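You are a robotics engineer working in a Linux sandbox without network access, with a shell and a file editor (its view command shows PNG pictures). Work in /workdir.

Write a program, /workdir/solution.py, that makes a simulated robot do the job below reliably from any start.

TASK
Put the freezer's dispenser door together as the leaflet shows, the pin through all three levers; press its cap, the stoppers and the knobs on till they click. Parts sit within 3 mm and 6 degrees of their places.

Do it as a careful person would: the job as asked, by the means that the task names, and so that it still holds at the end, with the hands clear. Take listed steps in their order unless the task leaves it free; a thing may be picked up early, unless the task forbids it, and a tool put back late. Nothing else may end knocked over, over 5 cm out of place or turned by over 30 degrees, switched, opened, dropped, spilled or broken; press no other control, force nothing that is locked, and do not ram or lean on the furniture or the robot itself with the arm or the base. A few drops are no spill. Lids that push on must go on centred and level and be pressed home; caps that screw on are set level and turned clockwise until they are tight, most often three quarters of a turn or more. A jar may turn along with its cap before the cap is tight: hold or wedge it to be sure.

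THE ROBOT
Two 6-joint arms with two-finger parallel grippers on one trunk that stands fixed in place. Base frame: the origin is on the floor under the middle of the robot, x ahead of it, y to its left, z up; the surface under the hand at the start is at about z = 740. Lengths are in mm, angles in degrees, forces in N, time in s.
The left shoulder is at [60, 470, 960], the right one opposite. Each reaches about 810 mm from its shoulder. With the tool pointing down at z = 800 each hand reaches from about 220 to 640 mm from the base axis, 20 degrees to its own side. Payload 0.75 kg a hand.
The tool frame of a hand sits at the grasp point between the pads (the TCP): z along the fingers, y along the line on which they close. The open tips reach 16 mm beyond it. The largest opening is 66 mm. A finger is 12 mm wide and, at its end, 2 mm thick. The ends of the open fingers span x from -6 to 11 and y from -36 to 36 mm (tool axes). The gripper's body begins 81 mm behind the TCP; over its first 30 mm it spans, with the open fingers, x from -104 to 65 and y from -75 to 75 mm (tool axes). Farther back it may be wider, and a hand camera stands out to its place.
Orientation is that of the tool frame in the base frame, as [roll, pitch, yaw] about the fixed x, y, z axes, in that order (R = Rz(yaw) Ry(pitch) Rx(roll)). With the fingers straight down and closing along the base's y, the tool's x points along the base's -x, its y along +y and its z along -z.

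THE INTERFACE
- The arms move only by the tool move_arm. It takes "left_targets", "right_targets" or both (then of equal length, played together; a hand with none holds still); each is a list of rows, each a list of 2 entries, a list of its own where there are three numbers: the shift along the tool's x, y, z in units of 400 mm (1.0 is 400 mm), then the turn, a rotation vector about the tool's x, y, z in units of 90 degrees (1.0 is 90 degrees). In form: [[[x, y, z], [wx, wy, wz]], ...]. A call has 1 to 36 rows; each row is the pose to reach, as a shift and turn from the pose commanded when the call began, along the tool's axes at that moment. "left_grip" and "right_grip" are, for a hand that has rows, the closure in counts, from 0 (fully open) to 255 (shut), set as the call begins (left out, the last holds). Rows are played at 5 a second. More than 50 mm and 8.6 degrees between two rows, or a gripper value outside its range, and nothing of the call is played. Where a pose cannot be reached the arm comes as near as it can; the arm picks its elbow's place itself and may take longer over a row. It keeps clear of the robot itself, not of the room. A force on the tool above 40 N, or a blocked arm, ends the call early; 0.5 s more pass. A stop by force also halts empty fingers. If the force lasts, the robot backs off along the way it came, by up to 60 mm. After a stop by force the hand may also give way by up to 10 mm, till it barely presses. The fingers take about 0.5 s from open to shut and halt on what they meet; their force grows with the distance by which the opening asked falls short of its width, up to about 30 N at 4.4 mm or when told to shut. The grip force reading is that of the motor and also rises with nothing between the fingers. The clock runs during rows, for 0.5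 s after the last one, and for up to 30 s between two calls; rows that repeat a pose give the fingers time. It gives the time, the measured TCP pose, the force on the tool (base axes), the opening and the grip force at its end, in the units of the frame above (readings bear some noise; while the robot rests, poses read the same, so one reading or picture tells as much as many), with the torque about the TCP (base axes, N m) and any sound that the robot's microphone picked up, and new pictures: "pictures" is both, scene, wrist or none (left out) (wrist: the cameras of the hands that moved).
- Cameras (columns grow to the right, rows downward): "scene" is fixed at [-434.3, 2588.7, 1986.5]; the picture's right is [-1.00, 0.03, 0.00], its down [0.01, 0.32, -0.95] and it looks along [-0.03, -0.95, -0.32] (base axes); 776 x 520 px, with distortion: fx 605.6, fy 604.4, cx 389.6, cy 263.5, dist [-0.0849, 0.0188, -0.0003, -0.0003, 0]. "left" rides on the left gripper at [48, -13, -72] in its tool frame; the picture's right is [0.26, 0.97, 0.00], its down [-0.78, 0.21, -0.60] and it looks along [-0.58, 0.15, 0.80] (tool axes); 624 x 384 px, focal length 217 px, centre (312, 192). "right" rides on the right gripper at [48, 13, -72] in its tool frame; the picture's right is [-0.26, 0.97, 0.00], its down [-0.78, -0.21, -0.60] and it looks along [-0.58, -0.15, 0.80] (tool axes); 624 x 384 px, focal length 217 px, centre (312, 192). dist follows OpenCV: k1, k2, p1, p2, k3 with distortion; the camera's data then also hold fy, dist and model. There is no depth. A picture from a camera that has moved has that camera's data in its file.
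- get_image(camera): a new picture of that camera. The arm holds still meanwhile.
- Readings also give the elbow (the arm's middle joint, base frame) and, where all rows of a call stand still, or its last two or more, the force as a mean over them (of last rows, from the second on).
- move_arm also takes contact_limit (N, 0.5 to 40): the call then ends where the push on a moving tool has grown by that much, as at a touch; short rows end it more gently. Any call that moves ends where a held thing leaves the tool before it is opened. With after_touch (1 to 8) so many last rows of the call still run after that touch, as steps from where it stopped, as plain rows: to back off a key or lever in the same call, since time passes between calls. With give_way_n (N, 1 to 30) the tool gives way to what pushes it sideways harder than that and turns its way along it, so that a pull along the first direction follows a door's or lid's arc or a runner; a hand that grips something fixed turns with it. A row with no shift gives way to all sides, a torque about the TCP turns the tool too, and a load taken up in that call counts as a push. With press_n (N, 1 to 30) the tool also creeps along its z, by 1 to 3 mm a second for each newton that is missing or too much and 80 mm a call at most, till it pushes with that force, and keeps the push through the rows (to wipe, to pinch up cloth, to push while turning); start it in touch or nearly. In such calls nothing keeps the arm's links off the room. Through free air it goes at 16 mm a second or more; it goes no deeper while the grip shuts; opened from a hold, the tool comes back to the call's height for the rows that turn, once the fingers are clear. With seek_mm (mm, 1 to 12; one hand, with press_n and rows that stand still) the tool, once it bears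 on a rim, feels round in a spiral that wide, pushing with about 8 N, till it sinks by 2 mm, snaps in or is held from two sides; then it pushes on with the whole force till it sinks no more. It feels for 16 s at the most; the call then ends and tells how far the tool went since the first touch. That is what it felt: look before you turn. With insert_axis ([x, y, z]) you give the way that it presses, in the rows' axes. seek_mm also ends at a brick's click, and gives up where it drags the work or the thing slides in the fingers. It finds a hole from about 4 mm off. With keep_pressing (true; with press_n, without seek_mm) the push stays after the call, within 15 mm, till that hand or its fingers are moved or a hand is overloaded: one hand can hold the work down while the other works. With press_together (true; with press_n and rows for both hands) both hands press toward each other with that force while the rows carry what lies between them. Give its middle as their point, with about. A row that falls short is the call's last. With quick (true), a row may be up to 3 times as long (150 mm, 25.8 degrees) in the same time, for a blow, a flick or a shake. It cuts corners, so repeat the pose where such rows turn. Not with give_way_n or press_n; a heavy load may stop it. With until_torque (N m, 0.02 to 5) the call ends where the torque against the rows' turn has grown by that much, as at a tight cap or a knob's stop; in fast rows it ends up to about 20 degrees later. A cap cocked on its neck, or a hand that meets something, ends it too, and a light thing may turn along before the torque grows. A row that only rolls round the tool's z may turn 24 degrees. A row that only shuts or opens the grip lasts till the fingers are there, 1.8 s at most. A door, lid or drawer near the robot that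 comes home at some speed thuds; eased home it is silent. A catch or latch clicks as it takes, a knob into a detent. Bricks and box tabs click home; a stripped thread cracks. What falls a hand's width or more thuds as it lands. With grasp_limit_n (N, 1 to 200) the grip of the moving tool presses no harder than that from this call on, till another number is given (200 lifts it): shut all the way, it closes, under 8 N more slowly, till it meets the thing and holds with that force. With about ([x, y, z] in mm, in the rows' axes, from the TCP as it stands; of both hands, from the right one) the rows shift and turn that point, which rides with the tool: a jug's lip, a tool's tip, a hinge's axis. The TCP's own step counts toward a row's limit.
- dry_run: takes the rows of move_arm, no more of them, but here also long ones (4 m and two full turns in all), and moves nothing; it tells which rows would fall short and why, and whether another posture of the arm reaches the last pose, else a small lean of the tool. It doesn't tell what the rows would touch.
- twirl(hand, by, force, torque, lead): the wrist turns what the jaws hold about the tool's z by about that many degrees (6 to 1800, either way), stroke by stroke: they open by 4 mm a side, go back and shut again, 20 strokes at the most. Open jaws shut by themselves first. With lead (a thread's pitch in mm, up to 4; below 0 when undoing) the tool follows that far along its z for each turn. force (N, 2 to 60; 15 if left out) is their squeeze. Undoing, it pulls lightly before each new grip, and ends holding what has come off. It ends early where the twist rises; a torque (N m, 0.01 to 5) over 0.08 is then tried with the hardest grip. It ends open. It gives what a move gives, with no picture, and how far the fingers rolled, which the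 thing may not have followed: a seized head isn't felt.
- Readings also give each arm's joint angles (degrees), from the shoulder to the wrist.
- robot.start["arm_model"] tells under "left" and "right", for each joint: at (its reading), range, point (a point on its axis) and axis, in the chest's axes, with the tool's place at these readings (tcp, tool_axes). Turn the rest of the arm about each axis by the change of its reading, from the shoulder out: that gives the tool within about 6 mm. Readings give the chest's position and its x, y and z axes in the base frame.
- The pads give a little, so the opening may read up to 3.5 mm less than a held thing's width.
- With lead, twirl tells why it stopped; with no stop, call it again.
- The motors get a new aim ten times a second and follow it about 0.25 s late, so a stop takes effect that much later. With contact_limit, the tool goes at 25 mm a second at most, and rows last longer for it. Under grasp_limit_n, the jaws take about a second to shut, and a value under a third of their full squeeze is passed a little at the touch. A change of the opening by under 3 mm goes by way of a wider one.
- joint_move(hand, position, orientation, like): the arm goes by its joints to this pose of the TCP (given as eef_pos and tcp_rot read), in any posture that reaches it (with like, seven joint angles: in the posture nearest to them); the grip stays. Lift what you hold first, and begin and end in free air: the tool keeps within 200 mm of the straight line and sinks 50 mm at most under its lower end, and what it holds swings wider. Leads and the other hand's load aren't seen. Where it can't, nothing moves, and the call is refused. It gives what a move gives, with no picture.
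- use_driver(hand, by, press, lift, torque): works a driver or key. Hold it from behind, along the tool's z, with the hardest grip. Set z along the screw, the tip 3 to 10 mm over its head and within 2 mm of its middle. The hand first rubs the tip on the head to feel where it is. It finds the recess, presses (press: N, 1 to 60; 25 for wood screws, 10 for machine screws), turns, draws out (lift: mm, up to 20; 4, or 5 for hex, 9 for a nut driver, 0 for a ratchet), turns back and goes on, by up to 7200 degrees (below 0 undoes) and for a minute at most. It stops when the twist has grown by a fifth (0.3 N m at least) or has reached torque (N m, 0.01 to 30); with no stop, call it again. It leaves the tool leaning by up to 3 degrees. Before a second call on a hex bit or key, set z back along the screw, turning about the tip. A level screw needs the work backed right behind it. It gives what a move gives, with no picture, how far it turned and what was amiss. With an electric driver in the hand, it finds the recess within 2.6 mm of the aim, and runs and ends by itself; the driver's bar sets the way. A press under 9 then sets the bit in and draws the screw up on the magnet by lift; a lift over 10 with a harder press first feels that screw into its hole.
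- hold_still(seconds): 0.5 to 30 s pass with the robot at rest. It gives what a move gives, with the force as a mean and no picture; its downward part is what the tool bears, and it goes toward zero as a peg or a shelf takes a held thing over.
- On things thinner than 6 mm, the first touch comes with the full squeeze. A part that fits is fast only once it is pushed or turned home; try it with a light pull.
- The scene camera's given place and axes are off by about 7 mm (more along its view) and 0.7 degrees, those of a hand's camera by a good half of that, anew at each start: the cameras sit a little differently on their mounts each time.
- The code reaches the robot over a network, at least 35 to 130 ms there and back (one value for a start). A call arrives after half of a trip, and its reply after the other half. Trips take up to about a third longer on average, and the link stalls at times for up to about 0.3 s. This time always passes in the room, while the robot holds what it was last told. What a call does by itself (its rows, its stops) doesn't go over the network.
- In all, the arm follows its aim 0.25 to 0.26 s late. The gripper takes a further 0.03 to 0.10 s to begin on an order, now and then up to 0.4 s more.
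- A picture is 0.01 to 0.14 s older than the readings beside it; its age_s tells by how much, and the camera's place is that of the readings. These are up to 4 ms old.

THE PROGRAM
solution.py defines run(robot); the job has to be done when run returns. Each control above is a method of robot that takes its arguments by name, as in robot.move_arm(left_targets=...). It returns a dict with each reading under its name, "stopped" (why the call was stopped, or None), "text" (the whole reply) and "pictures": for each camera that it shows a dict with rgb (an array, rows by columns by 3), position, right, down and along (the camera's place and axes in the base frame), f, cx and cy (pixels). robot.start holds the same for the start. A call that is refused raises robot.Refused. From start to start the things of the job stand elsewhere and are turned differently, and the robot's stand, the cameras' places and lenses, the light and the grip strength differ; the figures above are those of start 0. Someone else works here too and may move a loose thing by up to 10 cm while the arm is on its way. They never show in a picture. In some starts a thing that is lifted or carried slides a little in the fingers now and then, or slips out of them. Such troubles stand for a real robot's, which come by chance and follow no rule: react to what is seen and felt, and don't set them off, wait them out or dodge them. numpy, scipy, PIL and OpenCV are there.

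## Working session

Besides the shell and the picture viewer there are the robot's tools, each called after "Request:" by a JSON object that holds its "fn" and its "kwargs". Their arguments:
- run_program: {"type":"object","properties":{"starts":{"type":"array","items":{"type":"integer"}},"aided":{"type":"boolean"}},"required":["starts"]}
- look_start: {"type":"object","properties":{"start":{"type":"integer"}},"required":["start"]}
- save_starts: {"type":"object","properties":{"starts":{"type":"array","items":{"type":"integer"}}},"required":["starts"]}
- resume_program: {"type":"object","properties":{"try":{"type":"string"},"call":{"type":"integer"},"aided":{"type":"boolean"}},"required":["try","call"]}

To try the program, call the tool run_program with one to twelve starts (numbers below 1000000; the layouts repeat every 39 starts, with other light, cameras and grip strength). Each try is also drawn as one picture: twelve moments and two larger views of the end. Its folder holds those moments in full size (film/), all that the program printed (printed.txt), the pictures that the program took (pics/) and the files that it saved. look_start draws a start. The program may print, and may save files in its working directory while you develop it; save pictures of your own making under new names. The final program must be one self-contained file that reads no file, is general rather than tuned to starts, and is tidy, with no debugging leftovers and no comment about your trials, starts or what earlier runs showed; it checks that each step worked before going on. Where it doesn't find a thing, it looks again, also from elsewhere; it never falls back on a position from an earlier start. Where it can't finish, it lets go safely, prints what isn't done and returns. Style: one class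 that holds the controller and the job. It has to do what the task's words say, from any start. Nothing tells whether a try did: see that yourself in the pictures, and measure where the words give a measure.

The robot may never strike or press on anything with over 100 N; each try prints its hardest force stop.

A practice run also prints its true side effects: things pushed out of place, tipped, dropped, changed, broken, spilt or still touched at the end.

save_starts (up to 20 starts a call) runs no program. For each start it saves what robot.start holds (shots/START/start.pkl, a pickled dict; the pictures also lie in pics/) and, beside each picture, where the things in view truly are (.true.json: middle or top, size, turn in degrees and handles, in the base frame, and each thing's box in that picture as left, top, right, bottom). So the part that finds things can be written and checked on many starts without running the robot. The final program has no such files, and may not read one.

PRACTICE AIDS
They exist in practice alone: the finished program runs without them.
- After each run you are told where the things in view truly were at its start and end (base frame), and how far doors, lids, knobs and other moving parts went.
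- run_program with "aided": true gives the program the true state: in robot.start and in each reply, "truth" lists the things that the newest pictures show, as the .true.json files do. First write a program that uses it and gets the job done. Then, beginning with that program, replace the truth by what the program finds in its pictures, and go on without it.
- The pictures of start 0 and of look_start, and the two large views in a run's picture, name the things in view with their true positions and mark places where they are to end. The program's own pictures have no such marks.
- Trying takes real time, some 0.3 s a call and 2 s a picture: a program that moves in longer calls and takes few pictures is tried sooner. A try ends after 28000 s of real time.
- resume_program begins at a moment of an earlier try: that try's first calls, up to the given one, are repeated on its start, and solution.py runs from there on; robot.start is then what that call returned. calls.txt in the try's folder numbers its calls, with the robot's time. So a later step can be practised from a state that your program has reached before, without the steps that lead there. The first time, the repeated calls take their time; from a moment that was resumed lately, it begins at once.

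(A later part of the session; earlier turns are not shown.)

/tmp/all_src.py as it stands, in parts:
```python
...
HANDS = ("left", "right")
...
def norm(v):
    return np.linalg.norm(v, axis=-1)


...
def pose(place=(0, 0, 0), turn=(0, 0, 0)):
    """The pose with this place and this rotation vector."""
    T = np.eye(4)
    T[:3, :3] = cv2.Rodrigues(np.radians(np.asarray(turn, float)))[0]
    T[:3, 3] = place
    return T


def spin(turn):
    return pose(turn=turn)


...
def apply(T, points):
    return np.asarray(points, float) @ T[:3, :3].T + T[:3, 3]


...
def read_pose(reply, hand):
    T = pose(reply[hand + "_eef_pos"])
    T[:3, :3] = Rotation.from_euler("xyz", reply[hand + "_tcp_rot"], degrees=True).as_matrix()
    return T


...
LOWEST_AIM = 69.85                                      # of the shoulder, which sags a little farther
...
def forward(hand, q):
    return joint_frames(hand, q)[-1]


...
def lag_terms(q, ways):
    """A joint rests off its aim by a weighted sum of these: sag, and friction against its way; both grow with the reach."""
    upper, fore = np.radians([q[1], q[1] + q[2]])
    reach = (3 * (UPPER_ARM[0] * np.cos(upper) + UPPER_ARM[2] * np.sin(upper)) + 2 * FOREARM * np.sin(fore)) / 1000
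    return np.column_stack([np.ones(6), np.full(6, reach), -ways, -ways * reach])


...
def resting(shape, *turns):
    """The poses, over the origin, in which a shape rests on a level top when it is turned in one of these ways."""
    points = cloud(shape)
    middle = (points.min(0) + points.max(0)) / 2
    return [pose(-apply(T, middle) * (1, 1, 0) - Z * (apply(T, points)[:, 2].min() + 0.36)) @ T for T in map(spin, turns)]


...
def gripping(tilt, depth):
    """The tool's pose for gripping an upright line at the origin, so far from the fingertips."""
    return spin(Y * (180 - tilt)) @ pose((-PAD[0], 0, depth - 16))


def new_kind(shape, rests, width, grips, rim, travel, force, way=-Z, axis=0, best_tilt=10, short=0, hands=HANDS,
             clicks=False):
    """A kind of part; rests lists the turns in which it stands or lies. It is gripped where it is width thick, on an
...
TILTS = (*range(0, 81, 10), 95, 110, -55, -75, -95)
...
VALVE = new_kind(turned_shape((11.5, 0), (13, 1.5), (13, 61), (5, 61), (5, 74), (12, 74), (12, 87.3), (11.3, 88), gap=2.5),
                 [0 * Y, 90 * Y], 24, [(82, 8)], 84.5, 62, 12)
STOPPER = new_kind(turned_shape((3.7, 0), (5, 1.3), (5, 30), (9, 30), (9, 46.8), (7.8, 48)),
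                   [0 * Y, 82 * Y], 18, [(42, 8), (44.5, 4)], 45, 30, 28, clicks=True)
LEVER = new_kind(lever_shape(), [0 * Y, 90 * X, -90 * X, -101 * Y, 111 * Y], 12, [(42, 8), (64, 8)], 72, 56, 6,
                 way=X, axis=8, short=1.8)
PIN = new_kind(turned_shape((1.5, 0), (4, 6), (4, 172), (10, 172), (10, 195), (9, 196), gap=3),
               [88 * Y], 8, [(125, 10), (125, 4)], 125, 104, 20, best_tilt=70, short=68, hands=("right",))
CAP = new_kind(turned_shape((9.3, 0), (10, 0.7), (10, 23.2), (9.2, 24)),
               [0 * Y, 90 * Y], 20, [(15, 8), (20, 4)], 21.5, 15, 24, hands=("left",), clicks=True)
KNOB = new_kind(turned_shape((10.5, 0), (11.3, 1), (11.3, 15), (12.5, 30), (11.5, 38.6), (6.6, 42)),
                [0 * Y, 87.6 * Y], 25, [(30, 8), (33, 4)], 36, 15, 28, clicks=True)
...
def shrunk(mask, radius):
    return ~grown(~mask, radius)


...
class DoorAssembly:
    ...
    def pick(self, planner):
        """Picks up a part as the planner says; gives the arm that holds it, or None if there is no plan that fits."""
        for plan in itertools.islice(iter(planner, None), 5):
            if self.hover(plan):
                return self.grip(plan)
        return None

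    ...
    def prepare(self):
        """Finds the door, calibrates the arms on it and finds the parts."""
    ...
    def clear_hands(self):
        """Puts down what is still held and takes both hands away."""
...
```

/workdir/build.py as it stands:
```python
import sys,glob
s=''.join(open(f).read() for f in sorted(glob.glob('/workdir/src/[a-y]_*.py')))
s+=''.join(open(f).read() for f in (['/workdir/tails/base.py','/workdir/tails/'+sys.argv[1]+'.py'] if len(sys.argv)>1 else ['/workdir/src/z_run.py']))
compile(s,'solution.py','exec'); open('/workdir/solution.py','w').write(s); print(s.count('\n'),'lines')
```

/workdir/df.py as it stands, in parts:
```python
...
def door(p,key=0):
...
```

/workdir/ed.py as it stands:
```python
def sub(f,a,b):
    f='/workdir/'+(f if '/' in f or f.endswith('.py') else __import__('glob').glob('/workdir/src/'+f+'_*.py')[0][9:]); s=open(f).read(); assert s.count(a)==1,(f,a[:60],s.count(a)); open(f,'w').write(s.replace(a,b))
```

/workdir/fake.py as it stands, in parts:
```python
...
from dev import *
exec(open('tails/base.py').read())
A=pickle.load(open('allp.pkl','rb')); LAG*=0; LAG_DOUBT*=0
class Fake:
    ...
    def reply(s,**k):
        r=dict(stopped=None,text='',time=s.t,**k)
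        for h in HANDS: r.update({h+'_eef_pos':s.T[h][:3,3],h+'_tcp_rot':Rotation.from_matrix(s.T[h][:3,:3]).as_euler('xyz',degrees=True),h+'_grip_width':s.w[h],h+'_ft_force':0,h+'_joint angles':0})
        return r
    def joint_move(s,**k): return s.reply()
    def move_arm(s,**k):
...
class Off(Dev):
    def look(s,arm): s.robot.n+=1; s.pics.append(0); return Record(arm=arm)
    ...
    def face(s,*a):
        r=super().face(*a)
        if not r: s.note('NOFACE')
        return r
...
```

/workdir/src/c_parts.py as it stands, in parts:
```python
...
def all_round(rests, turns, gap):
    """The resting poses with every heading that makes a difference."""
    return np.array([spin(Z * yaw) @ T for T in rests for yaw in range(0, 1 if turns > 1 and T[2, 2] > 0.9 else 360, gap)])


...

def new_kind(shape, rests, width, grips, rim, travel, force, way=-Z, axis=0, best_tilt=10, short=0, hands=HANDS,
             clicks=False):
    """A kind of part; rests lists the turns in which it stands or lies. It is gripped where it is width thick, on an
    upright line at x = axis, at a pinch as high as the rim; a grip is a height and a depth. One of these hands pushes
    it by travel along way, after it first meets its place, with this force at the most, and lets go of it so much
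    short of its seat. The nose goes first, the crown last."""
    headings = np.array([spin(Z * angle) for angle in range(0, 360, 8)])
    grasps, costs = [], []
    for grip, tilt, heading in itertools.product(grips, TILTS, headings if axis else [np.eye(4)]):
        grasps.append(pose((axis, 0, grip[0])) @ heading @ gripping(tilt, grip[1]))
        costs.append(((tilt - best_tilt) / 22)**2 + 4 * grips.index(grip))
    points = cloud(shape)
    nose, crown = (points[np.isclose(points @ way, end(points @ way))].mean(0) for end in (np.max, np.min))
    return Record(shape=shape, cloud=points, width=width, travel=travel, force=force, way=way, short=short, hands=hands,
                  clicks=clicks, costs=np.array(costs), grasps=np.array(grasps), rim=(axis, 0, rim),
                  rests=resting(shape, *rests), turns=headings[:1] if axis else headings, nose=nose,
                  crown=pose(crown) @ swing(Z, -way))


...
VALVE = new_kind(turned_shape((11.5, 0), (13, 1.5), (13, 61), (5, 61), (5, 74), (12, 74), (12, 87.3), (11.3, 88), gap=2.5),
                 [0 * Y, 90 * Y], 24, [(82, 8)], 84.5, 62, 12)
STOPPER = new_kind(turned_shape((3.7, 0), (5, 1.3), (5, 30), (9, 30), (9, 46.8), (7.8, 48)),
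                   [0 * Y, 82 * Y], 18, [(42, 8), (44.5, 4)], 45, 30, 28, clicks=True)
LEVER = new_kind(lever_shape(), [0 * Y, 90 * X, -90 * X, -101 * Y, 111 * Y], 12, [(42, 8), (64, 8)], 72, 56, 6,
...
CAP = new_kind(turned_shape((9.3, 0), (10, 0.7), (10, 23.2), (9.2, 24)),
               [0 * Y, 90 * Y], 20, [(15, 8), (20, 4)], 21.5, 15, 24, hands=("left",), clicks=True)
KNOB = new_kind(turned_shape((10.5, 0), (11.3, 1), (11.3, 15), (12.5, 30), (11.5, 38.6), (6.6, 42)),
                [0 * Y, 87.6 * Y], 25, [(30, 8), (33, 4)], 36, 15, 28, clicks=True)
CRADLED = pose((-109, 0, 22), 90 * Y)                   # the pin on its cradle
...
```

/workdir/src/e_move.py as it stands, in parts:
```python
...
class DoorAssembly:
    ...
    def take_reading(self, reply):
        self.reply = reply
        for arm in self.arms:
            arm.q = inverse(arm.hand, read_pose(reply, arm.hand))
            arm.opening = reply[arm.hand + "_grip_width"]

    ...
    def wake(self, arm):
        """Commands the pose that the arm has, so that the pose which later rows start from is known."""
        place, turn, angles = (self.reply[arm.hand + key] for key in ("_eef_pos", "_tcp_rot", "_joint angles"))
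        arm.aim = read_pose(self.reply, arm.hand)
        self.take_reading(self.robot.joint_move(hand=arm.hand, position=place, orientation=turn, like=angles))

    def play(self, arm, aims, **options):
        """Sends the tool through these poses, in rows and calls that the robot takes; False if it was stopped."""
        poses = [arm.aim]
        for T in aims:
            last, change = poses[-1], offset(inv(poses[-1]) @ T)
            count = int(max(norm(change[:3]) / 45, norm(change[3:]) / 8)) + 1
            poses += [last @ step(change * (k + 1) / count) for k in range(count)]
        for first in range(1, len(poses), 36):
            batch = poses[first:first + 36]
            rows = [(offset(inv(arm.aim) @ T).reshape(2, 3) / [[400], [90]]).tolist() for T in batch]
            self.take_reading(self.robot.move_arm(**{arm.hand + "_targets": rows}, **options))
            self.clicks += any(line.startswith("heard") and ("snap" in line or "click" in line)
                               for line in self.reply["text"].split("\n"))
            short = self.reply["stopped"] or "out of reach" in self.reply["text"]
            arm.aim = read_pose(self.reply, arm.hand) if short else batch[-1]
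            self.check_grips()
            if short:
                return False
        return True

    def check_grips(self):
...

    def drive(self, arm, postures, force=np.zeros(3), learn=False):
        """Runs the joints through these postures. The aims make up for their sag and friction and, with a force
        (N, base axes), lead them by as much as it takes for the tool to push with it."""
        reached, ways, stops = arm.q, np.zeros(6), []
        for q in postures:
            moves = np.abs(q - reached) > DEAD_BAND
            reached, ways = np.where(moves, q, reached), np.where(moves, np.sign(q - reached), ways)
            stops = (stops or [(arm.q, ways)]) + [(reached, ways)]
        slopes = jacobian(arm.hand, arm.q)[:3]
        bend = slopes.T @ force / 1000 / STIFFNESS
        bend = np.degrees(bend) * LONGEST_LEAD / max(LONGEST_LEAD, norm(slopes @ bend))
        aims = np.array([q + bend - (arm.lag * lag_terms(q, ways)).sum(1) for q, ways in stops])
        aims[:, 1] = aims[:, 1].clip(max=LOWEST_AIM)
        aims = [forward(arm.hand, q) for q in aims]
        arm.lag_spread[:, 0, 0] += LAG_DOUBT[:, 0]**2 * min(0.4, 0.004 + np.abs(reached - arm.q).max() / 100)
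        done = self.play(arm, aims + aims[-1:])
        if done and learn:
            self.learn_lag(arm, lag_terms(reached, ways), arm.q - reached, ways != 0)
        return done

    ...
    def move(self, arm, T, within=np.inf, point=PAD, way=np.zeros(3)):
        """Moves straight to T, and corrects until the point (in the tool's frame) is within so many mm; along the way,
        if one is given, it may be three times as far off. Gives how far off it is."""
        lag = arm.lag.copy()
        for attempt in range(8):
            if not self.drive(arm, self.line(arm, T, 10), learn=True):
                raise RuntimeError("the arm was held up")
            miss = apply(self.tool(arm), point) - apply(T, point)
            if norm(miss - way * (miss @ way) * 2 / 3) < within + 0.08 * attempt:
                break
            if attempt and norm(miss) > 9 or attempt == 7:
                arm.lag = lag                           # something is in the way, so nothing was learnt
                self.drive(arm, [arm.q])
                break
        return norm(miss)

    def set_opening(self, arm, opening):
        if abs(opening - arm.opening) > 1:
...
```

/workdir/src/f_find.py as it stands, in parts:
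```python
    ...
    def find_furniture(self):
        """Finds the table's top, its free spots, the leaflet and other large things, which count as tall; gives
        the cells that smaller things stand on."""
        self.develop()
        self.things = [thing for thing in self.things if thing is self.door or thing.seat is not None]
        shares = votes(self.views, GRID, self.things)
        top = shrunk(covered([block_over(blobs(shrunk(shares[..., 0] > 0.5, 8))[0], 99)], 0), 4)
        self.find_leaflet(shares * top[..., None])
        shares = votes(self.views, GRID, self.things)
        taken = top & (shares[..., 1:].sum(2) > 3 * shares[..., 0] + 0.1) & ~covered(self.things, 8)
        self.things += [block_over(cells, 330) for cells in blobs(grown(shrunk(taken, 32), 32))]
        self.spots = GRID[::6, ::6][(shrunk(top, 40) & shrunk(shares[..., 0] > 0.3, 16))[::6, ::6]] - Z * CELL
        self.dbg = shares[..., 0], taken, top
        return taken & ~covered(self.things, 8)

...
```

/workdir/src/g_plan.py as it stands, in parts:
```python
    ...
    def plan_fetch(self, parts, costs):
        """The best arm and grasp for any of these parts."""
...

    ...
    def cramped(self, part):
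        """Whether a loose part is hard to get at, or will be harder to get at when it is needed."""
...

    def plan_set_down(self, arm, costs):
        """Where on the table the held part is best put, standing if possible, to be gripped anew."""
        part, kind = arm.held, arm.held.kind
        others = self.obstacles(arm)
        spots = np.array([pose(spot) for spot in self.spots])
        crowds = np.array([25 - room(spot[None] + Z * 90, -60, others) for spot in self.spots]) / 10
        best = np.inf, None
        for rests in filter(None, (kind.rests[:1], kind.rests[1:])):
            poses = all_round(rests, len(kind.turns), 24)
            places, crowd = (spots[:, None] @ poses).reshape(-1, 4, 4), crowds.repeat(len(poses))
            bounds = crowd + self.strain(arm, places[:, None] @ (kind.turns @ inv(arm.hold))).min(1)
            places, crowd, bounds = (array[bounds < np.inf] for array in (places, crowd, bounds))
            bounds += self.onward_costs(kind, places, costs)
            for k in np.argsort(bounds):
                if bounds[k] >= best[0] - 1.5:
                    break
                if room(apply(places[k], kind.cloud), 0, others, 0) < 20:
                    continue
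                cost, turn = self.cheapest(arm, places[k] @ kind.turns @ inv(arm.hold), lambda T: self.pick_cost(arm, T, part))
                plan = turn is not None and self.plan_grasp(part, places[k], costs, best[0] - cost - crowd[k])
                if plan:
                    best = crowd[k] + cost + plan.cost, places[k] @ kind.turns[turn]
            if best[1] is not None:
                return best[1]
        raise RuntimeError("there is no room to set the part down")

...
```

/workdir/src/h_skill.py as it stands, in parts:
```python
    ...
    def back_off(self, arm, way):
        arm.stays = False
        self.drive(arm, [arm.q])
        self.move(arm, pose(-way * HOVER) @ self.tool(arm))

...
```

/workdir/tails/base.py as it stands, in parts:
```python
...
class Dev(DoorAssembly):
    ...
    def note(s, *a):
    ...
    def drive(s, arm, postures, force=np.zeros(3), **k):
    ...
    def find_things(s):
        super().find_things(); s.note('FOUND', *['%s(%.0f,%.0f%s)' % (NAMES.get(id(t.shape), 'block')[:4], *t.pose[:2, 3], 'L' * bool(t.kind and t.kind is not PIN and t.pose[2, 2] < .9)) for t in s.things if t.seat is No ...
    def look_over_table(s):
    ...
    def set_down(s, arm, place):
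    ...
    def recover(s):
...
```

View /workdir/runs/024_start94/film.png

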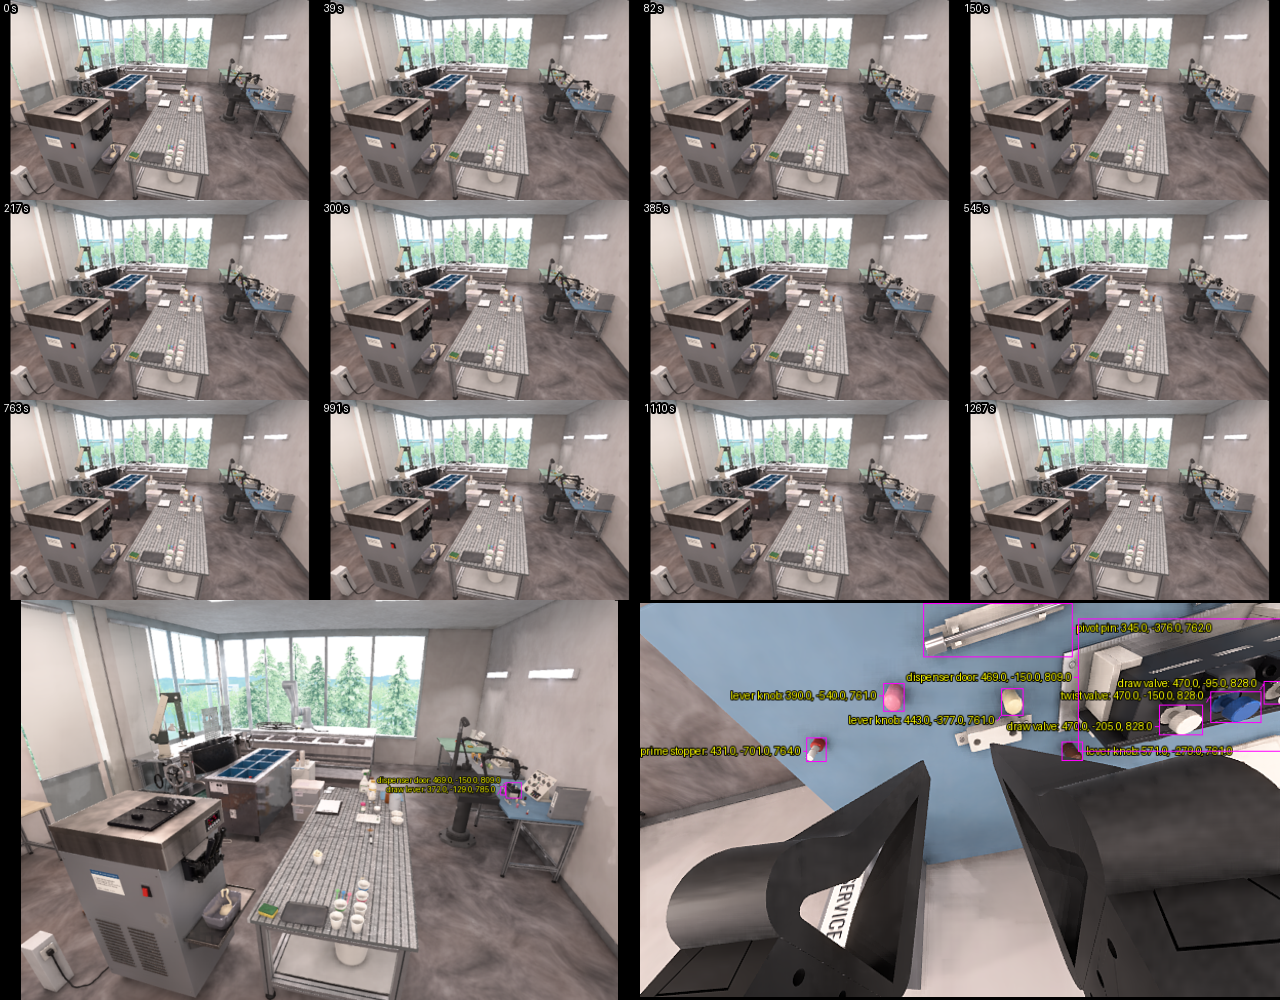

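```bash
cd /workdir && cat > mj.py <<'EOF'
# mj.py RUN FROM TO: joint-level view of the moves
from dev import *
L=pickle.load(open(glob.glob('runs/*'+sys.argv[1])[0]+'/log.pkl','rb')); a,b=map(int,sys.argv[2:4]); R={n:r for n,_,r in L['log']}
f=lambda v:' '.join('%5.1f'%x for x in v)
for m in L['moves']:
    if a<=m['n']<=b:
        g=m['path'][-1]; e=(forward(m['hand'],m['q'])-forward(m['hand'],g))[:3,3]
        print(m['n'],m['hand'][0],'%2d'%len(m['path']),'want',f(g-m['q0']),'| miss',f(m['q']-g),'| q-aim',f(m['q']-m['aim']),'| mm',f(e),'| F',f(R[m['n']][m['hand']+'_ft_force']),'' if m['done'] else 'STOP')
EOF
export OMP_NUM_THREADS=1; python mj.py 024_start94 242 266; echo; python mj.py 024_start94 483 499; echo; python mj.py 024_start82 182 192; cat runs/024_start94/texts.txt | cut -c1-200 | head -30
```

```text
244 r 13 want -46.6  14.2  -6.2   1.1  -6.2  -8.1 | miss  -0.2   0.8   0.2   1.2   0.2  -0.1 | q-aim  -0.0   0.0   1.3   1.8  -0.2  -0.4 | mm  -3.4   1.9  -8.6 | F  -5.8   1.3   0.6 
246 r  2 want   0.1   1.9  -0.7  -1.2  -2.4   0.1 | miss   0.0   0.8   0.3   1.6  -0.3  -0.7 | q-aim  -0.4   0.1   1.4   2.2  -0.7  -0.9 | mm  -2.3   4.9  -9.3 | F  -5.0   0.2   2.1 
247 r  2 want  -0.0  -0.8  -0.3  -1.6   0.3   0.7 | miss   0.1   0.3  -0.2   1.3   0.0  -0.5 | q-aim  -0.1   1.8   1.1   2.2  -0.4  -1.0 | mm   0.9   4.0  -2.1 | F   0.7  -1.3  -3.5 
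248 r  1 want  -0.1  -0.3   0.2  -1.3  -0.0   0.5 | miss  -0.0  -0.1   0.1   1.4  -0.1  -0.6 | q-aim   0.2   1.6   0.7   2.4  -0.6  -1.2 | mm   0.8   3.5   0.3 | F   6.3  -0.8  -2.5 
249 r  1 want   0.0   0.1  -0.1  -1.4   0.1   0.6 | miss  -0.0   0.1  -0.0   1.0   0.0  -0.5 | q-aim  -0.1   0.2   1.2   2.1  -0.5  -1.1 | mm   0.2   2.5  -1.2 | F  -6.2   1.9   1.7 
250 r  1 want   0.0  -0.1   0.0  -1.0  -0.0   0.5 | miss   0.0  -0.0  -0.1   0.9  -0.1  -0.4 | q-aim  -0.1   1.7   0.9   2.2  -0.6  -1.1 | mm   1.2   2.3   0.6 | F   5.4  -0.9  -1.8 
251 r  1 want  -0.0   0.0   0.1  -0.9   0.1   0.4 | miss  -0.0  -0.0  -0.1   0.9   0.1  -0.5 | q-aim  -0.2   0.9   0.9   2.3  -0.4  -1.3 | mm   0.6   1.9   0.5 | F  -3.1   0.5  -0.5 
252 r  1 want   0.0   0.0   0.1  -0.9  -0.1   0.5 | miss  -0.0  -0.0  -0.1   0.9   0.0  -0.4 | q-aim  -0.1   0.9   0.5   2.4  -0.5  -1.2 | mm   0.9   2.1   0.5 | F   3.6  -0.3  -0.8 
253 r  1 want   0.0   0.0   0.1  -0.9  -0.0   0.4 | miss  -0.0  -0.0  -0.0   0.9  -0.0  -0.4 | q-aim  -0.1   0.9   0.5   2.5  -0.5  -1.3 | mm   0.8   2.1   0.4 | F   3.2   0.0   0.7 
254 r  1 want   0.0   0.0   0.0   0.0   0.0   0.0 | miss   0.0   0.1   0.0   1.3  -0.3  -0.5 | q-aim  -0.1   0.1   0.8   1.9  -0.7  -0.7 | mm   1.2   3.2  -0.5 | F   1.6   0.1   0.8 
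255 r  3 want   0.0   3.2  -0.7  -2.1  -2.2   0.9 | miss   0.1   1.0  -0.2   1.9   0.5  -1.4 | q-aim  -0.4   0.3   0.9   2.5   0.1  -1.6 | mm  -2.5   5.6  -8.9 | F  -5.8   0.7   2.4 
256 r  2 want  -0.1  -1.0   0.2  -1.9  -0.5   1.4 | miss   0.1   0.4   0.2   1.4  -0.3  -0.7 | q-aim   0.3   1.7   0.6   2.1  -0.6  -1.0 | mm  -0.9   4.1  -4.8 | F   6.7  -1.1  -2.2 
257 r  1 want  -0.1  -0.4  -0.2  -1.4   0.3   0.7 | miss   0.1   0.2  -0.1   1.5   0.0  -0.6 | q-aim   0.3   1.7   1.0   2.3  -0.3  -1.0 | mm   0.4   4.1  -1.6 | F   0.2   0.7  -2.6 
258 r  1 want  -0.1  -0.2   0.1  -1.5  -0.0   0.6 | miss   0.0   0.2   0.1   1.3  -0.3  -0.7 | q-aim   0.2   1.8   0.5   2.2  -0.7  -1.1 | mm   0.5   3.2  -1.9 | F   7.4  -1.0  -3.6 
259 r  1 want  -0.0  -0.2  -0.1  -1.3   0.3   0.7 | miss   0.0  -0.0   0.1   1.3  -0.2  -0.8 | q-aim  -0.1   1.6   1.2   2.3  -0.6  -1.3 | mm   0.7   3.4  -0.2 | F   2.3  -0.7  -3.0 
260 r  1 want  -0.0   0.0  -0.1  -1.3   0.2   0.8 | miss   0.0   0.3  -0.1   1.5   0.1  -0.7 | q-aim  -0.1   0.3   1.0   2.6  -0.4  -1.3 | mm   0.1   3.9  -2.4 | F  -5.9   0.7   1.7 
261 r  1 want  -0.0  -0.3   0.1  -1.5  -0.1   0.7 | miss   0.0  -0.0   0.1   1.1  -0.1  -0.5 | q-aim  -0.1   1.7   0.6   2.3  -0.5  -1.2 | mm   0.1   3.1  -0.5 | F   6.7  -2.1  -2.8 
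262 r  1 want  -0.0   0.0  -0.1  -1.1   0.1   0.5 | miss   0.0  -0.1   0.0   1.1  -0.1  -0.3 | q-aim  -0.1   0.9   1.1   2.3  -0.5  -1.1 | mm   1.0   2.8   0.6 | F  -2.6   0.0  -1.1 
263 r  1 want   0.0   0.0   0.0   0.0   0.0   0.0 | miss   0.0   0.1   0.0   1.3  -0.3  -0.5 | q-aim  -0.1   0.2   0.8   2.0  -0.7  -0.8 | mm   1.2   3.2  -1.1 | F  -2.9  -0.1   0.7 
266 r  5 want  -0.1  -6.0   1.1  -2.9   5.0   1.0 | miss  -0.0   0.9   0.1   1.2  -0.3  -0.7 | q-aim   0.1   1.8   0.6   1.9  -0.7  -0.9 | mm  -1.3   3.2  -9.0 | F   6.4  -1.5  -3.1 

483 r  5 want  -3.5   2.5  -9.5  -1.6   6.8   3.3 | miss   0.2   0.6  -0.4  -0.3   0.2  -0.5 | q-aim   0.5   1.5   1.0   0.9  -0.2  -1.4 | mm  -0.4   1.2  -3.6 | F  -3.8   5.2   3.0 
485 r 26 want  25.9 -47.1  50.3 -44.2 -72.8 148.2 | miss  -0.1  -0.5  -0.1   1.7   0.1  -0.9 | q-aim  -0.4   0.5   0.5   2.8  -0.3  -1.9 | mm   2.3   1.4   3.7 | F  -0.4   0.2   1.6 
487 r  3 want  -0.1   3.9   0.2  -1.9  -3.5   0.9 | miss  -0.4  -0.3  -0.1   2.9  -0.2  -2.2 | q-aim  -0.1   0.7   0.5   4.1  -0.6  -3.2 | mm   2.9   0.9   2.6 | F  -0.3   1.0   2.1 
488 r  1 want   0.4   0.3   0.1  -2.9   0.2   2.2 | miss  -0.1  -0.2   0.2   2.1  -0.8  -1.5 | q-aim  -0.5   0.6   0.7   3.5  -1.2  -2.8 | mm   2.5   1.9   0.8 | F   0.6  -0.1   1.7 
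489 r  1 want   0.1   0.2  -0.2  -2.1   0.8   1.5 | miss  -0.0   0.1  -0.2   1.7  -0.1  -1.1 | q-aim  -0.4   0.7   1.1   3.2  -0.7  -2.5 | mm   2.8   1.8   0.4 | F  -3.4   0.8   1.9 
490 r  1 want   0.0  -0.1   0.2  -1.7   0.1   1.1 | miss  -0.0  -0.1  -0.1   2.1  -0.3  -1.4 | q-aim  -0.1   1.9   0.5   3.8  -0.9  -3.0 | mm   2.9   2.4   1.1 | F   4.4  -2.2  -3.3 
491 r  1 want   0.0   0.1   0.1  -2.1   0.3   1.4 | miss   0.0   0.1   0.0   1.6  -0.1  -1.1 | q-aim  -0.0   0.8   0.9   3.3  -0.7  -2.8 | mm   1.1   2.6  -1.0 | F  -2.1   2.3   1.2 
492 r  1 want  -0.0  -0.1  -0.0  -1.6   0.1   1.1 | miss  -0.1  -0.2   0.0   1.5  -0.2  -1.0 | q-aim  -0.1   1.8   0.9   3.4  -0.8  -2.7 | mm   1.7   1.7   1.3 | F   2.1  -0.8  -3.2 
493 r  1 want   0.1   0.2  -0.0  -1.5   0.2   1.0 | miss  -0.0   0.0  -0.1   1.5  -0.2  -0.9 | q-aim  -0.4   0.7   0.7   3.5  -0.9  -2.8 | mm   2.0   1.6   0.1 | F  -1.4   0.3   2.2 
494 r  1 want   0.0  -0.0   0.1  -1.5   0.2   0.9 | miss  -0.0  -0.2   0.2   1.2  -0.3  -0.4 | q-aim  -0.4   1.7   0.7   3.3  -1.0  -2.3 | mm   0.9   1.5   0.9 | F   4.0  -2.3  -3.0 
495 r  1 want   0.0   0.0   0.0   0.0   0.0   0.0 | miss  -0.0  -0.0   0.1   2.1  -0.3  -1.1 | q-aim   0.0   1.7   1.0   3.2  -0.7  -2.2 | mm   2.3   2.8   0.1 | F   2.7  -1.2  -2.6 
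496 r  3 want   0.0   4.5  -0.6  -3.4  -3.2   1.6 | miss  -0.4  -1.5  -1.1   1.5  -0.8  -1.4 | q-aim  -0.7  -0.4   0.2   2.7  -1.2  -2.4 | mm  12.8  -7.3  15.4 | F  -1.7  -3.0  12.5 
497 r  3 want   0.4   1.5   1.1  -1.5   0.8   1.4 | miss  -1.0  -1.0  -1.2   1.8  -1.1  -2.0 | q-aim  -1.3  -0.4  -0.9   3.0  -1.6  -3.1 | mm  11.9 -10.8  13.0 | F   1.3  -6.9  13.8 
498 r  1 want   0.0   0.0   0.0   0.0   0.0   0.0 | miss  -0.2  -0.3   0.1   2.6  -0.5  -1.7 | q-aim  -0.2   1.4   1.0   3.8  -0.9  -2.8 | mm   2.5   1.3   2.0 | F   1.4  -0.4  -0.1 
499 r  4 want   1.2  -6.3   1.5  -4.2   8.9   3.5 | miss  -0.2  -0.6   0.1   1.4  -0.5  -0.9 | q-aim  -0.5   1.7   0.7   2.6  -0.8  -2.0 | mm   2.3   0.1   3.6 | F   3.9  -3.8  -3.2 

184 r  8 want  19.9   3.8  16.8  -0.3 -14.0  -1.8 | miss   0.2  -1.7  -0.4   0.3   0.1  -0.0 | q-aim  -0.1  -1.2   0.3   0.4  -0.0   0.0 | mm  -0.5   4.5  20.2 | F   0.9   1.2   1.6 
186 r  5 want   0.0   3.6   0.9  -0.6  -2.6   0.3 | miss  -0.0  -1.9   0.3   0.0  -0.8  -0.3 | q-aim  -0.0  -1.4   1.0   0.1  -0.9  -0.2 | mm   2.6   3.9  19.0 | F  -0.1   0.9   2.9 
187 r  2 want   0.0   1.9  -0.3  -0.0   0.8   0.3 | miss   0.1  -0.6  -0.5  -0.1   0.3  -0.2 | q-aim  -0.2  -0.9   1.0  -0.0  -0.3  -0.3 | mm   0.7   2.2   9.1 | F  -4.4  -9.7  -0.2 
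188 r  1 want   0.0   0.0   0.0   0.0   0.0   0.0 | miss   0.0   0.0  -0.8  -0.0   0.3   0.0 | q-aim   0.0   1.3   0.2   0.1   0.2   0.1 | mm   1.0   2.0   3.9 | F   0.8   2.4  -3.9 
189 r  4 want  -0.1   3.3   0.8   0.1  -2.9   0.2 | miss   0.0  -1.2  -0.9  -0.1   0.3  -0.2 | q-aim   0.3  -0.6  -0.1  -0.0   0.2  -0.1 | mm   2.8   4.7  16.9 | F  -1.7  -4.3   1.4 
190 r  2 want  -0.0   1.2   0.9   0.1  -0.3   0.2 | miss  -0.0  -1.0  -0.1   0.0  -0.2  -0.2 | q-aim  -0.0  -0.9   0.3   0.1  -0.2  -0.2 | mm   1.8   2.9  11.3 | F  -1.0  -2.8   1.2 
191 r  1 want   0.0   0.0   0.0   0.0   0.0   0.0 | miss   0.0  -0.4  -0.4   0.1   0.2  -0.0 | q-aim   0.1   0.9   0.6   0.2   0.1   0.1 | mm   0.3   2.1   6.4 | F  -0.2  -0.4  -3.2 
192 r  3 want  -0.0  -3.4   0.9  -0.1   4.4   0.2 | miss   0.1  -1.0  -0.8  -0.1  -0.2  -0.2 | q-aim   0.1   0.9  -0.0  -0.0  -0.3  -0.1 | mm   2.1   5.1  15.6 | F   5.3   8.8  -1.3 
[3] TEXT right joints allow a turn about the tool's z of: [160.0, -180.0]
[4] TEXT left joints allow a turn about the tool's z of: [170.0, -170.0]
[6] TEXT left joints allow a turn about the tool's z of: [170.0, -170.0]
[8] TEXT left joints allow a turn about the tool's z of: [170.0, -170.0]
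[10] TEXT left joints allow a turn about the tool's z of: [170.0, -170.0]
[12] TEXT left joints allow a turn about the tool's z of: [170.0, -170.0]
[14] TEXT left joints allow a turn about the tool's z of: [170.0, -170.0]
[16] TEXT left joints allow a turn about the tool's z of: [170.0, -170.0]
[18] TEXT left joints allow a turn about the tool's z of: [180.0, -160.0]
[19] TEXT right joints allow a turn about the tool's z of: [170.0, -170.0]
[21] TEXT right joints allow a turn about the tool's z of: [170.0, -170.0]
[23] TEXT right joints allow a turn about the tool's z of: [170.0, -170.0]
[25] TEXT right joints allow a turn about the tool's z of: [170.0, -170.0]
[27] TEXT right joints allow a turn about the tool's z of: [170.0, -170.0]
[29] TEXT right joints allow a turn about the tool's z of: [170.0, -170.0]
[31] TEXT right joints allow a turn about the tool's z of: [170.0, -170.0]
[33] TEXT right joints allow a turn about the tool's z of: [170.0, -170.0]
[35] TEXT right joints allow a turn about the tool's z of: [270.0, -80.0]
[37] TEXT right joints allow a turn about the tool's z of: [80.0, -270.0]
[39] TEXT right joints allow a turn about the tool's z of: [30.0, -310.0]
[41] TEXT right joints allow a turn about the tool's z of: [200.0, -140.0]
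[43] TEXT right joints allow a turn about the tool's z of: [160.0, -180.0]
[44] TEXT left joints allow a turn about the tool's z of: [170.0, -170.0]
[46] TEXT left joints allow a turn about the tool's z of: [220.0, -120.0]
[48] TEXT left joints allow a turn about the tool's z of: [120.0, -220.0]
[50] TEXT left joints allow a turn about the tool's z of: [90.0, -260.0]
[52] TEXT left joints allow a turn about the tool's z of: [190.0, -150.0]
[54] TEXT left joints allow a turn about the tool's z of: [180.0, -160.0]
[55] TEXT right joints allow a turn about the tool's z of: [160.0, -180.0]
[56] TEXT right joints allow a turn about the tool's z of: [180.0, -170.0]
```

```bash
cd /workdir && export OMP_NUM_THREADS=1; for s in 94 82; do grep -v "joints allow" runs/024_start$s/texts.txt | cut -c1-260 | head -30; echo; done; python mj.py 024_start94 160 178; echo;  python mj.py 024_start82 143 156
```

```text
[167] TEXT stopped in row 7 (right hand): the held thing left the tool; the commanded pose is now the measured one
[336] TEXT heard: snap

[148] TEXT stopped in row 7 (right hand): the held thing left the tool; the commanded pose is now the measured one
[465] TEXT heard: snap
[499] TEXT heard: snap
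[773] TEXT heard: snap
[1094] TEXT heard: snap
[1177] TEXT heard: snap
[1280] TEXT heard: snap

160 l 14 want  48.6 -42.9  18.9   0.8  35.3  -7.1 | miss   0.0  -0.3  -0.1  -0.1   0.1   0.4 | q-aim  -0.3   0.7   0.1   0.0   0.1   0.4 | mm  -0.3  -0.3   1.6 | F   4.6  -1.2   0.9 
162 r 16 want  54.3  69.4 -68.1   2.1  -1.3 -10.2 | miss   0.5   0.5  -0.8  -0.1   0.4   0.3 | q-aim   0.2   0.9   0.2  -0.1   0.6   0.3 | mm  -3.6   3.0  -1.1 | F  -5.7  -8.2   0.1 
164 r  3 want  -0.5   1.8   0.5   0.2  -2.4  -0.4 | miss   0.1   0.3  -0.3  -0.2   0.2   0.3 | q-aim   0.4   0.7  -0.0  -0.2   0.3   0.3 | mm  -0.4   0.3  -1.5 | F   0.1   0.6   2.3 
165 r  3 want  -0.1   2.5  -0.2   0.2  -2.4  -0.3 | miss  -0.1   0.3  -0.5   0.0   0.6   0.1 | q-aim   0.2   0.9   0.2  -0.1   0.9   0.1 | mm   0.4  -0.6  -0.2 | F  -4.5  -7.8   0.2 
168 l  1 want   0.0   0.0   0.0   0.0   0.0   0.0 | miss   0.1   0.0  -0.0  -0.2  -0.0   0.3 | q-aim   0.1   0.5   0.5  -0.1   0.1   0.2 | mm   0.1  -0.4   0.1 | F   0.1   0.3   0.5 
169 r  1 want   0.0   0.0   0.0   0.0   0.0   0.0 | miss   0.0  -0.6   0.1  -0.1  -0.4   0.1 | q-aim   0.0   1.2   0.2  -0.1   0.0   0.2 | mm   0.9   1.6   6.0 | F   1.7   2.4  -1.5 
170 r 16 want -54.3 -70.4  72.9  -2.0  -1.2  10.3 | miss  -0.9  -0.9   0.6   1.5  -1.0  -1.2 | q-aim  -0.6   0.2   0.4   1.5  -0.6  -1.1 | mm  -0.3   0.8   1.1 | F   4.0   1.2   2.1 
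172 l  3 want   2.3   0.0   5.4  -1.4   4.8   7.1 | miss  -0.0   0.0  -0.4   0.0   0.3   0.2 | q-aim  -0.4   0.6  -0.2   0.2   0.4   0.1 | mm   0.6  -0.0   1.7 | F   1.4  -1.4   2.1 
174 l  5 want -30.0   3.9  -2.9  -0.0  -1.0  -0.1 | miss   0.2  -0.3   0.3  -0.2   0.4   0.8 | q-aim   0.5  -0.2   1.2  -0.0   0.5   0.8 | mm  -2.3   1.7  -0.2 | F  -3.0   2.3  -2.0 
176 l  5 want -20.1  20.8 -21.8   0.2   0.6  -0.7 | miss  -0.4  -0.1   0.1  -0.3  -0.0   0.4 | q-aim  -0.1   0.3   1.1  -0.2   0.1   0.3 | mm  -3.0  -1.3  -0.4 | F  -3.4   3.8  -1.1 
178 l  7 want  35.4   3.7  -4.8   0.3   1.0  -0.4 | miss  -0.2   0.2   0.4  -0.1  -0.3   0.3 | q-aim  -0.6   0.5   1.3   0.1  -0.2   0.2 | mm  -1.2  -1.3  -3.0 | F  -6.4   1.2  -1.7 

143 r  1 want   0.1   0.1  -0.3  -0.2  -0.2  -0.2 | miss   0.2   0.2  -0.2  -0.1  -0.4   0.1 | q-aim  -0.1   0.7   0.9   0.0  -0.2   0.2 | mm  -0.7   2.8  -0.1 | F   0.0   0.0   1.9 
144 r  1 want  -0.2  -0.2   0.2   0.1   0.4  -0.1 | miss  -0.2  -0.5   0.9   0.1  -0.4  -0.2 | q-aim   0.2   1.9   1.1   0.2  -0.3  -0.0 | mm   0.7  -2.2   0.8 | F   1.5   4.0  -1.7 
145 r  1 want   0.2   0.5  -0.9  -0.1   0.4   0.2 | miss  -0.0  -0.4   0.7   0.0  -0.6  -0.1 | q-aim  -0.3   0.2   1.8   0.1  -0.6  -0.0 | mm   0.0  -0.4   0.3 | F  -4.7  -8.7   0.2 
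146 r  3 want   0.0   3.1  -1.1  -0.0  -1.7   0.2 | miss   0.2   0.3  -0.4  -0.3   0.2   0.0 | q-aim  -0.1   0.7   1.0  -0.2   0.1   0.1 | mm  -0.5   0.7  -0.7 | F  -3.9  -8.1   1.0 
149 l  1 want   0.0   0.0   0.0   0.0   0.0   0.0 | miss   0.0   0.1  -0.0  -0.0  -0.0   0.0 | q-aim   0.0   0.1   0.7  -0.1   0.0   0.1 | mm   0.2   0.0  -0.5 | F  -2.6   0.5  -1.4 
150 r  1 want   0.0   0.0   0.0   0.0   0.0   0.0 | miss   0.0  -0.3  -0.8   0.1   0.1  -0.0 | q-aim   0.0   1.0   0.2   0.1  -0.1   0.1 | mm   1.1   3.1   7.6 | F   4.1   8.6  -1.0 
151 r 16 want -54.6 -71.3  74.1  -1.2  -2.0   9.9 | miss  -1.5  -0.2  -0.1   1.6  -0.9  -1.7 | q-aim  -1.2   0.3   0.7   1.7  -1.0  -1.7 | mm   3.1  -1.7   2.1 | F   4.4   0.4   2.0 
153 l  3 want   2.4  -0.7   5.9  -1.8   4.8   7.6 | miss  -0.5   0.6  -0.7   0.6  -0.3  -0.5 | q-aim  -0.8   1.0  -0.3   0.5  -0.3  -0.4 | mm   4.6  -0.5   1.4 | F   3.1  -1.1   1.0 
155 l  5 want -29.5   3.4  -2.5  -0.6  -0.4   0.5 | miss   0.0   0.6  -0.1   0.2   0.0   0.3 | q-aim   0.3   0.2   0.9   0.2   0.0   0.4 | mm   1.1   0.2  -2.0 | F  -3.2   0.9  -2.1 
```

```bash
cd /workdir && cat runs/0[12]*/texts.txt | grep -v "joints allow" | sed 's/^\[[0-9]*\] //; s/[-0-9.]\+/N/g' | sort | uniq -c | sort -rn | cut -c1-260 | head -30
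```

```text
    159 TEXT stops so far: N
     94 TEXT heard: snap
     37 TEXT stops so far: N, the hardest at N N
      9 TEXT left hand out of reach, approached as far as the arm can: row N (row N: the arm would meet the robot's body; short by N mm and N degrees)
      6 TEXT stopped in row N (left hand): the held thing left the tool; the commanded pose is now the measured one
      3 TEXT stopped in row N (right hand): the arm was blocked (hand on something outside); the commanded pose is now the measured one
      2 TEXT stopped in row N (right hand): the held thing left the tool; the commanded pose is now the measured one
      1 TEXT stopped in row N (right hand): the force on the tool passed its limit at N N (the readings are from after the stop); the commanded pose is now the measured one
      1 
```

```bash
cd /workdir && ls -l --time-style=full-iso solution.py runs/024_start*/printed.txt | awk '{print $7,$9}' && grep -h -B3 -A3 "" runs/024_start94/calls.txt | sed -n '1,4p;165,170p' | cut -c1-200; grep -H "slipped\|isn't where" runs/0*/printed.txt | cut -c1-120; grep -v "joints allow" runs/023_start65/texts.txt | head
```

```text
02:33:56.711834787 runs/024_start81/printed.txt
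03:02:18.451916141 runs/024_start82/printed.txt
02:37:02.351843662 runs/024_start84/printed.txt
02:36:11.791841245 runs/024_start88/printed.txt
02:34:45.255837108 runs/024_start90/printed.txt
02:39:07.779849658 runs/024_start92/printed.txt
02:40:31.843853677 runs/024_start94/printed.txt
02:35:01.123837866 runs/024_start95/printed.txt
02:10:35.483544029 solution.py
1 0.8 s joint_move
2 1.7 s joint_move
3 4.7 s move_arm
4 9.0 s move_arm
165 318.4 s move_arm
166 319.4 s move_arm
167 321.6 s move_arm
168 322.9 s move_arm
169 324.1 s move_arm
170 328.6 s move_arm
runs/019_start51/printed.txt:left valve: the part slipped out of the fingers
runs/019_start52/printed.txt:middle lever: the part slipped out of the fingers
runs/019_start52/printed.txt:pink knob: the part isn't where it was
runs/019_start62/printed.txt:right valve: the part slipped out of the fingers
runs/019_start66/printed.txt:right valve: the part slipped out of the fingers
runs/019_start66/printed.txt:right valve: the part slipped out of the fingers
runs/019_start75/printed.txt:middle valve: the part slipped out of the fingers
runs/022_start41/printed.txt:middle lever: the part slipped out of the fingers
runs/024_start82/printed.txt:right valve: the part slipped out of the fingers
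runs/024_start84/printed.txt:cap: the part isn't where it was
runs/024_start88/printed.txt:cream knob: the part isn't where it was
runs/024_start92/printed.txt:middle lever: the part isn't where it was
runs/024_start94/printed.txt:right valve: the part slipped out of the fingers
runs/024_start94/printed.txt:right stopper: the part isn't where it was
```

```bash
cd /workdir && cat > /tmp/e1.py <<'EOF'
from ed import sub
sub('e', '''        """Commands the pose that the arm has, so that the pose which later rows start from is known."""
        place, turn, angles = (self.reply[arm.hand + key] for key in ("_eef_pos", "_tcp_rot", "_joint angles"))
        arm.aim = read_pose(self.reply, arm.hand)
        self.take_reading(self.robot.joint_move(hand=arm.hand, position=place, orientation=turn, like=angles))
''','''        """Commands the pose that keeps the arm where it is, so that the pose which later rows start from is known."""
        aim = self.aim_for(arm, arm.q, np.zeros(6))
        turn = Rotation.from_matrix(aim[:3, :3]).as_euler("xyz", degrees=True)
        self.take_reading(self.robot.joint_move(hand=arm.hand, position=aim[:3, 3].tolist(), orientation=turn.tolist(),
                                                like=self.reply[arm.hand + "_joint angles"]))
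        arm.aim = aim

    def aim_for(self, arm, q, ways, lead=0):
        """The pose to command for the joints to come to rest at q, when they arrive turning these ways."""
        aim = q + lead - (arm.lag * lag_terms(q, ways)).sum(1)
        aim[1] = min(aim[1], LOWEST_AIM)
        return forward(arm.hand, aim)
''')
sub('e', '''            arm.aim = read_pose(self.reply, arm.hand) if short else batch[-1]
            self.check_grips()
''','''            arm.aim = read_pose(self.reply, arm.hand) if short else batch[-1]
            if short:
                self.wake(arm)
            self.check_grips()
''')
sub('e', '''        aims = np.array([q + bend - (arm.lag * lag_terms(q, ways)).sum(1) for q, ways in stops])
        aims[:, 1] = aims[:, 1].clip(max=LOWEST_AIM)
        aims = [forward(arm.hand, q) for q in aims]
''','''        aims = [self.aim_for(arm, q, ways, bend) for q, ways in stops]
''')
sub('e', '''< within + 0.08 * attempt:
                break
            if attempt and norm(miss) > 9 or attempt == 7:
                arm.lag = lag                           # something is in the way, so nothing was learnt
                self.drive(arm, [arm.q])
                break
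        return norm(miss)
''','''< within + 0.08 * attempt:
                return norm(miss)
            if attempt and norm(miss) > 9:
                break
        if norm(miss) > 4:                              # something is in the way, so the misses told nothing of the lag
            arm.lag = lag
            self.drive(arm, [arm.q])
        return norm(miss)
''')
sub('i', '''            arm.stays = False
            self.drive(arm, [arm.q])
            if self.way_gap''','''            arm.stays = False
            self.wake(arm)
            if self.way_gap''')
sub('f', "shrunk(top, 40)", "shrunk(top, 64)")
sub('c', "turns > 1 and T[2, 2] > 0.9", "turns > 1 and abs(T[2, 2]) > 0.9")
sub('c', '''def new_kind(shape, rests, width, grips, rim, travel, force, way=-Z, axis=0, best_tilt=10, short=0, hands=HANDS,
             clicks=False):
    """A kind of part; rests lists the turns in which it stands or lies. It is gripped where it is width thick, on an
    upright line at x = axis, at a pinch as high as the rim; a grip is a height and a depth. One of these hands pushes
    it by travel along way, after it first meets its place, with this force at the most, and lets go of it so much
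    short of its seat. The nose goes first, the crown last."""
    headings = np.array([spin(Z * angle) for angle in range(0, 360, 8)])
    grasps, costs = [], []
    for grip, tilt, heading in itertools.product(grips, TILTS, headings if axis else [np.eye(4)]):
        grasps.append(pose((axis, 0, grip[0])) @ heading @ gripping(tilt, grip[1]))
        costs.append(((tilt - best_tilt) / 22)**2 + 4 * grips.index(grip))
''','''def new_kind(shape, rests, width, grips, rim, travel, force, foot=None, way=-Z, axis=0, best_tilt=10, short=0,
             hands=HANDS, clicks=False):
    """A kind of part; rests lists the turns in which it stands or lies. It is gripped where it is width thick, on an
    upright line at x = axis; a grip is a height and a depth. At a pinch it is gripped as high as the rim, and when it
    stands on its head as high as the foot. One of these hands pushes it by travel along way, after it first meets its
    place, with this force at the most, and lets go of it so much short of its seat. The nose goes first, the crown
    last."""
    headings = np.array([spin(Z * angle) for angle in range(0, 360, 8)])
    choices = [(*grip, tilt, ((tilt - best_tilt) / 22)**2 + 4 * k) for k, grip in enumerate(grips) for tilt in TILTS]
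    choices += [(foot, 8, tilt, 6 + (tilt / 20 - 7)**2) for tilt in range(120, 171, 10) if foot]
    grasps, costs = zip(*((pose((axis, 0, height)) @ heading @ gripping(tilt, depth), cost)
                          for height, depth, tilt, cost in choices for heading in (headings if axis else headings[:1])))
''')
sub('c', "rests=resting(shape, *rests), turns", "rests=resting(shape, *rests, *[180 * Y] * bool(foot)), turns")
sub('c', "84.5, 62, 12)", "84.5, 62, 12, foot=8)")
sub('c', "45, 30, 28, clicks=True)", "45, 30, 28, foot=35, clicks=True)")
sub('c', '21.5, 15, 24, hands=("left",)', '21.5, 15, 24, foot=9, hands=("left",)')
sub('c', "36, 15, 28, clicks=True)", "36, 15, 28, foot=12, clicks=True)")
sub('g', '''    def plan_set_down(self, arm, costs):''','''    def plan_set_down(self, arm, costs, uprightness=(1, 0)):''')
sub('g', "for rests in filter(None, (kind.rests[:1], kind.rests[1:])):", "for rests in filter(None, ([T for T in kind.rests if round(T[2, 2]) == up] for up in uprightness)):")
sub('tails/base.py', "'L' * bool(t.kind and t.kind is not PIN and t.pose[2, 2] < .9)", "'U' if t.pose[2, 2] < -.9 else 'L' * bool(t.kind and t.kind is not PIN and t.pose[2, 2] < .9)")
sub('fake.py', "def joint_move(s,**k): return s.reply()", "def joint_move(s,**k): return s.reply()")
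EOF
python /tmp/e1.py && cat > tails/tumble.py <<'EOF'
def tumble(j, part, up):
    kind = part.kind; foot = kind.grasps[:, 2, 2] > .45
    slant = np.where(abs(kind.grasps[:, 2, 2] + .6) < .2, 0, np.inf) + [[0], [0]]
    arm = j.pick(lambda: j.plan_fetch([part], slant))
    costs = np.where(foot, 0, np.inf) + [[0], [0]] if up < 0 else kind.costs + [[0], [0]]
    j.set_down(arm, j.plan_set_down(arm, costs, (0,)))
    if up < 0:
        arm = j.pick(lambda: j.plan_fetch([part], costs)); j.set_down(arm, j.plan_set_down(arm, costs, (-1,)))
    j.note('TUMBLED', part.colour, part.pose[:3, 3], part.pose[:3, 2])
    if kind in (CAP, KNOB) if False else kind is CAP or kind is KNOB:
        for turn in (-50, 0, 50):
            if j.face(arm, apply(part.pose, part.middle), 130, turn, 45): j.look(arm)
def main(j):
    j.prepare(); odd = int(round(j.door.pose[1, 3] / 50)) % 2
    for k, kind in enumerate((CAP, KNOB, STOPPER, VALVE, LEVER)):
        try: tumble(j, [t for t in j.things if t.kind is kind and not j.cramped(t)][0], 0 if (k + odd) % 2 or kind is LEVER else -1)
        except Exception as m: print('tumble', k, repr(m)[:80]); j.recover(); j.clear_hands()
    j.recover()
    for l in j.notes:
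        if 'TUMBLED' in l: print(l[:170])
    print([l for l in j.notes if 'FOUND' in l][-1])
EOF
python build.py tumble && OMP_NUM_THREADS=1 python fake.py start34 && OMP_NUM_THREADS=1 python - <<'EOF'
import pickle
A=pickle.load(open('allp.pkl','rb'))
for n in range(39):
    T=list(A[n].values()) if isinstance(A[n],dict) else A[n]; d=[t for t in T if t['name']=='dispenser door'][0]['centre']; print(n,[round(x) for x in d[:2]],end='; ')
EOF
```

```text
1974 lines
start34 vL1 vL3 vL9>R0 sR1 sR2 lL0 lR2 lR4 pR4 cL4 kL5 kR1 kR0 margin 8.1 306 109s
0 [469, 0]; 1 [469, 0]; 2 [469, -100]; 3 [519, -100]; 4 [469, -100]; 5 [519, 50]; 6 [469, 0]; 7 [469, 0]; 8 [419, 50]; 9 [469, -100]; 10 [519, 50]; 11 [469, -100]; 12 [469, -150]; 13 [419, -50]; 14 [469, -50]; 15 [519, 50]; 16 [469, -150]; 17 [419, 0]; 18 [469, -150]; 19 [519, -100]; 20 [469, 0]; 21 [469, -100]; 22 [419, 50]; 23 [469, -100]; 24 [419, -50]; 25 [469, -100]; 26 [519, -50]; 27 [469, -100]; 28 [519, 50]; 29 [469, -100]; 30 [469, -100]; 31 [419, -50]; 32 [469, -100]; 33 [469, -100]; 34 [419, -150]; 35 [469, -100]; 36 [419, -50]; 37 [469, 50]; 38 [419, -50]; 
```

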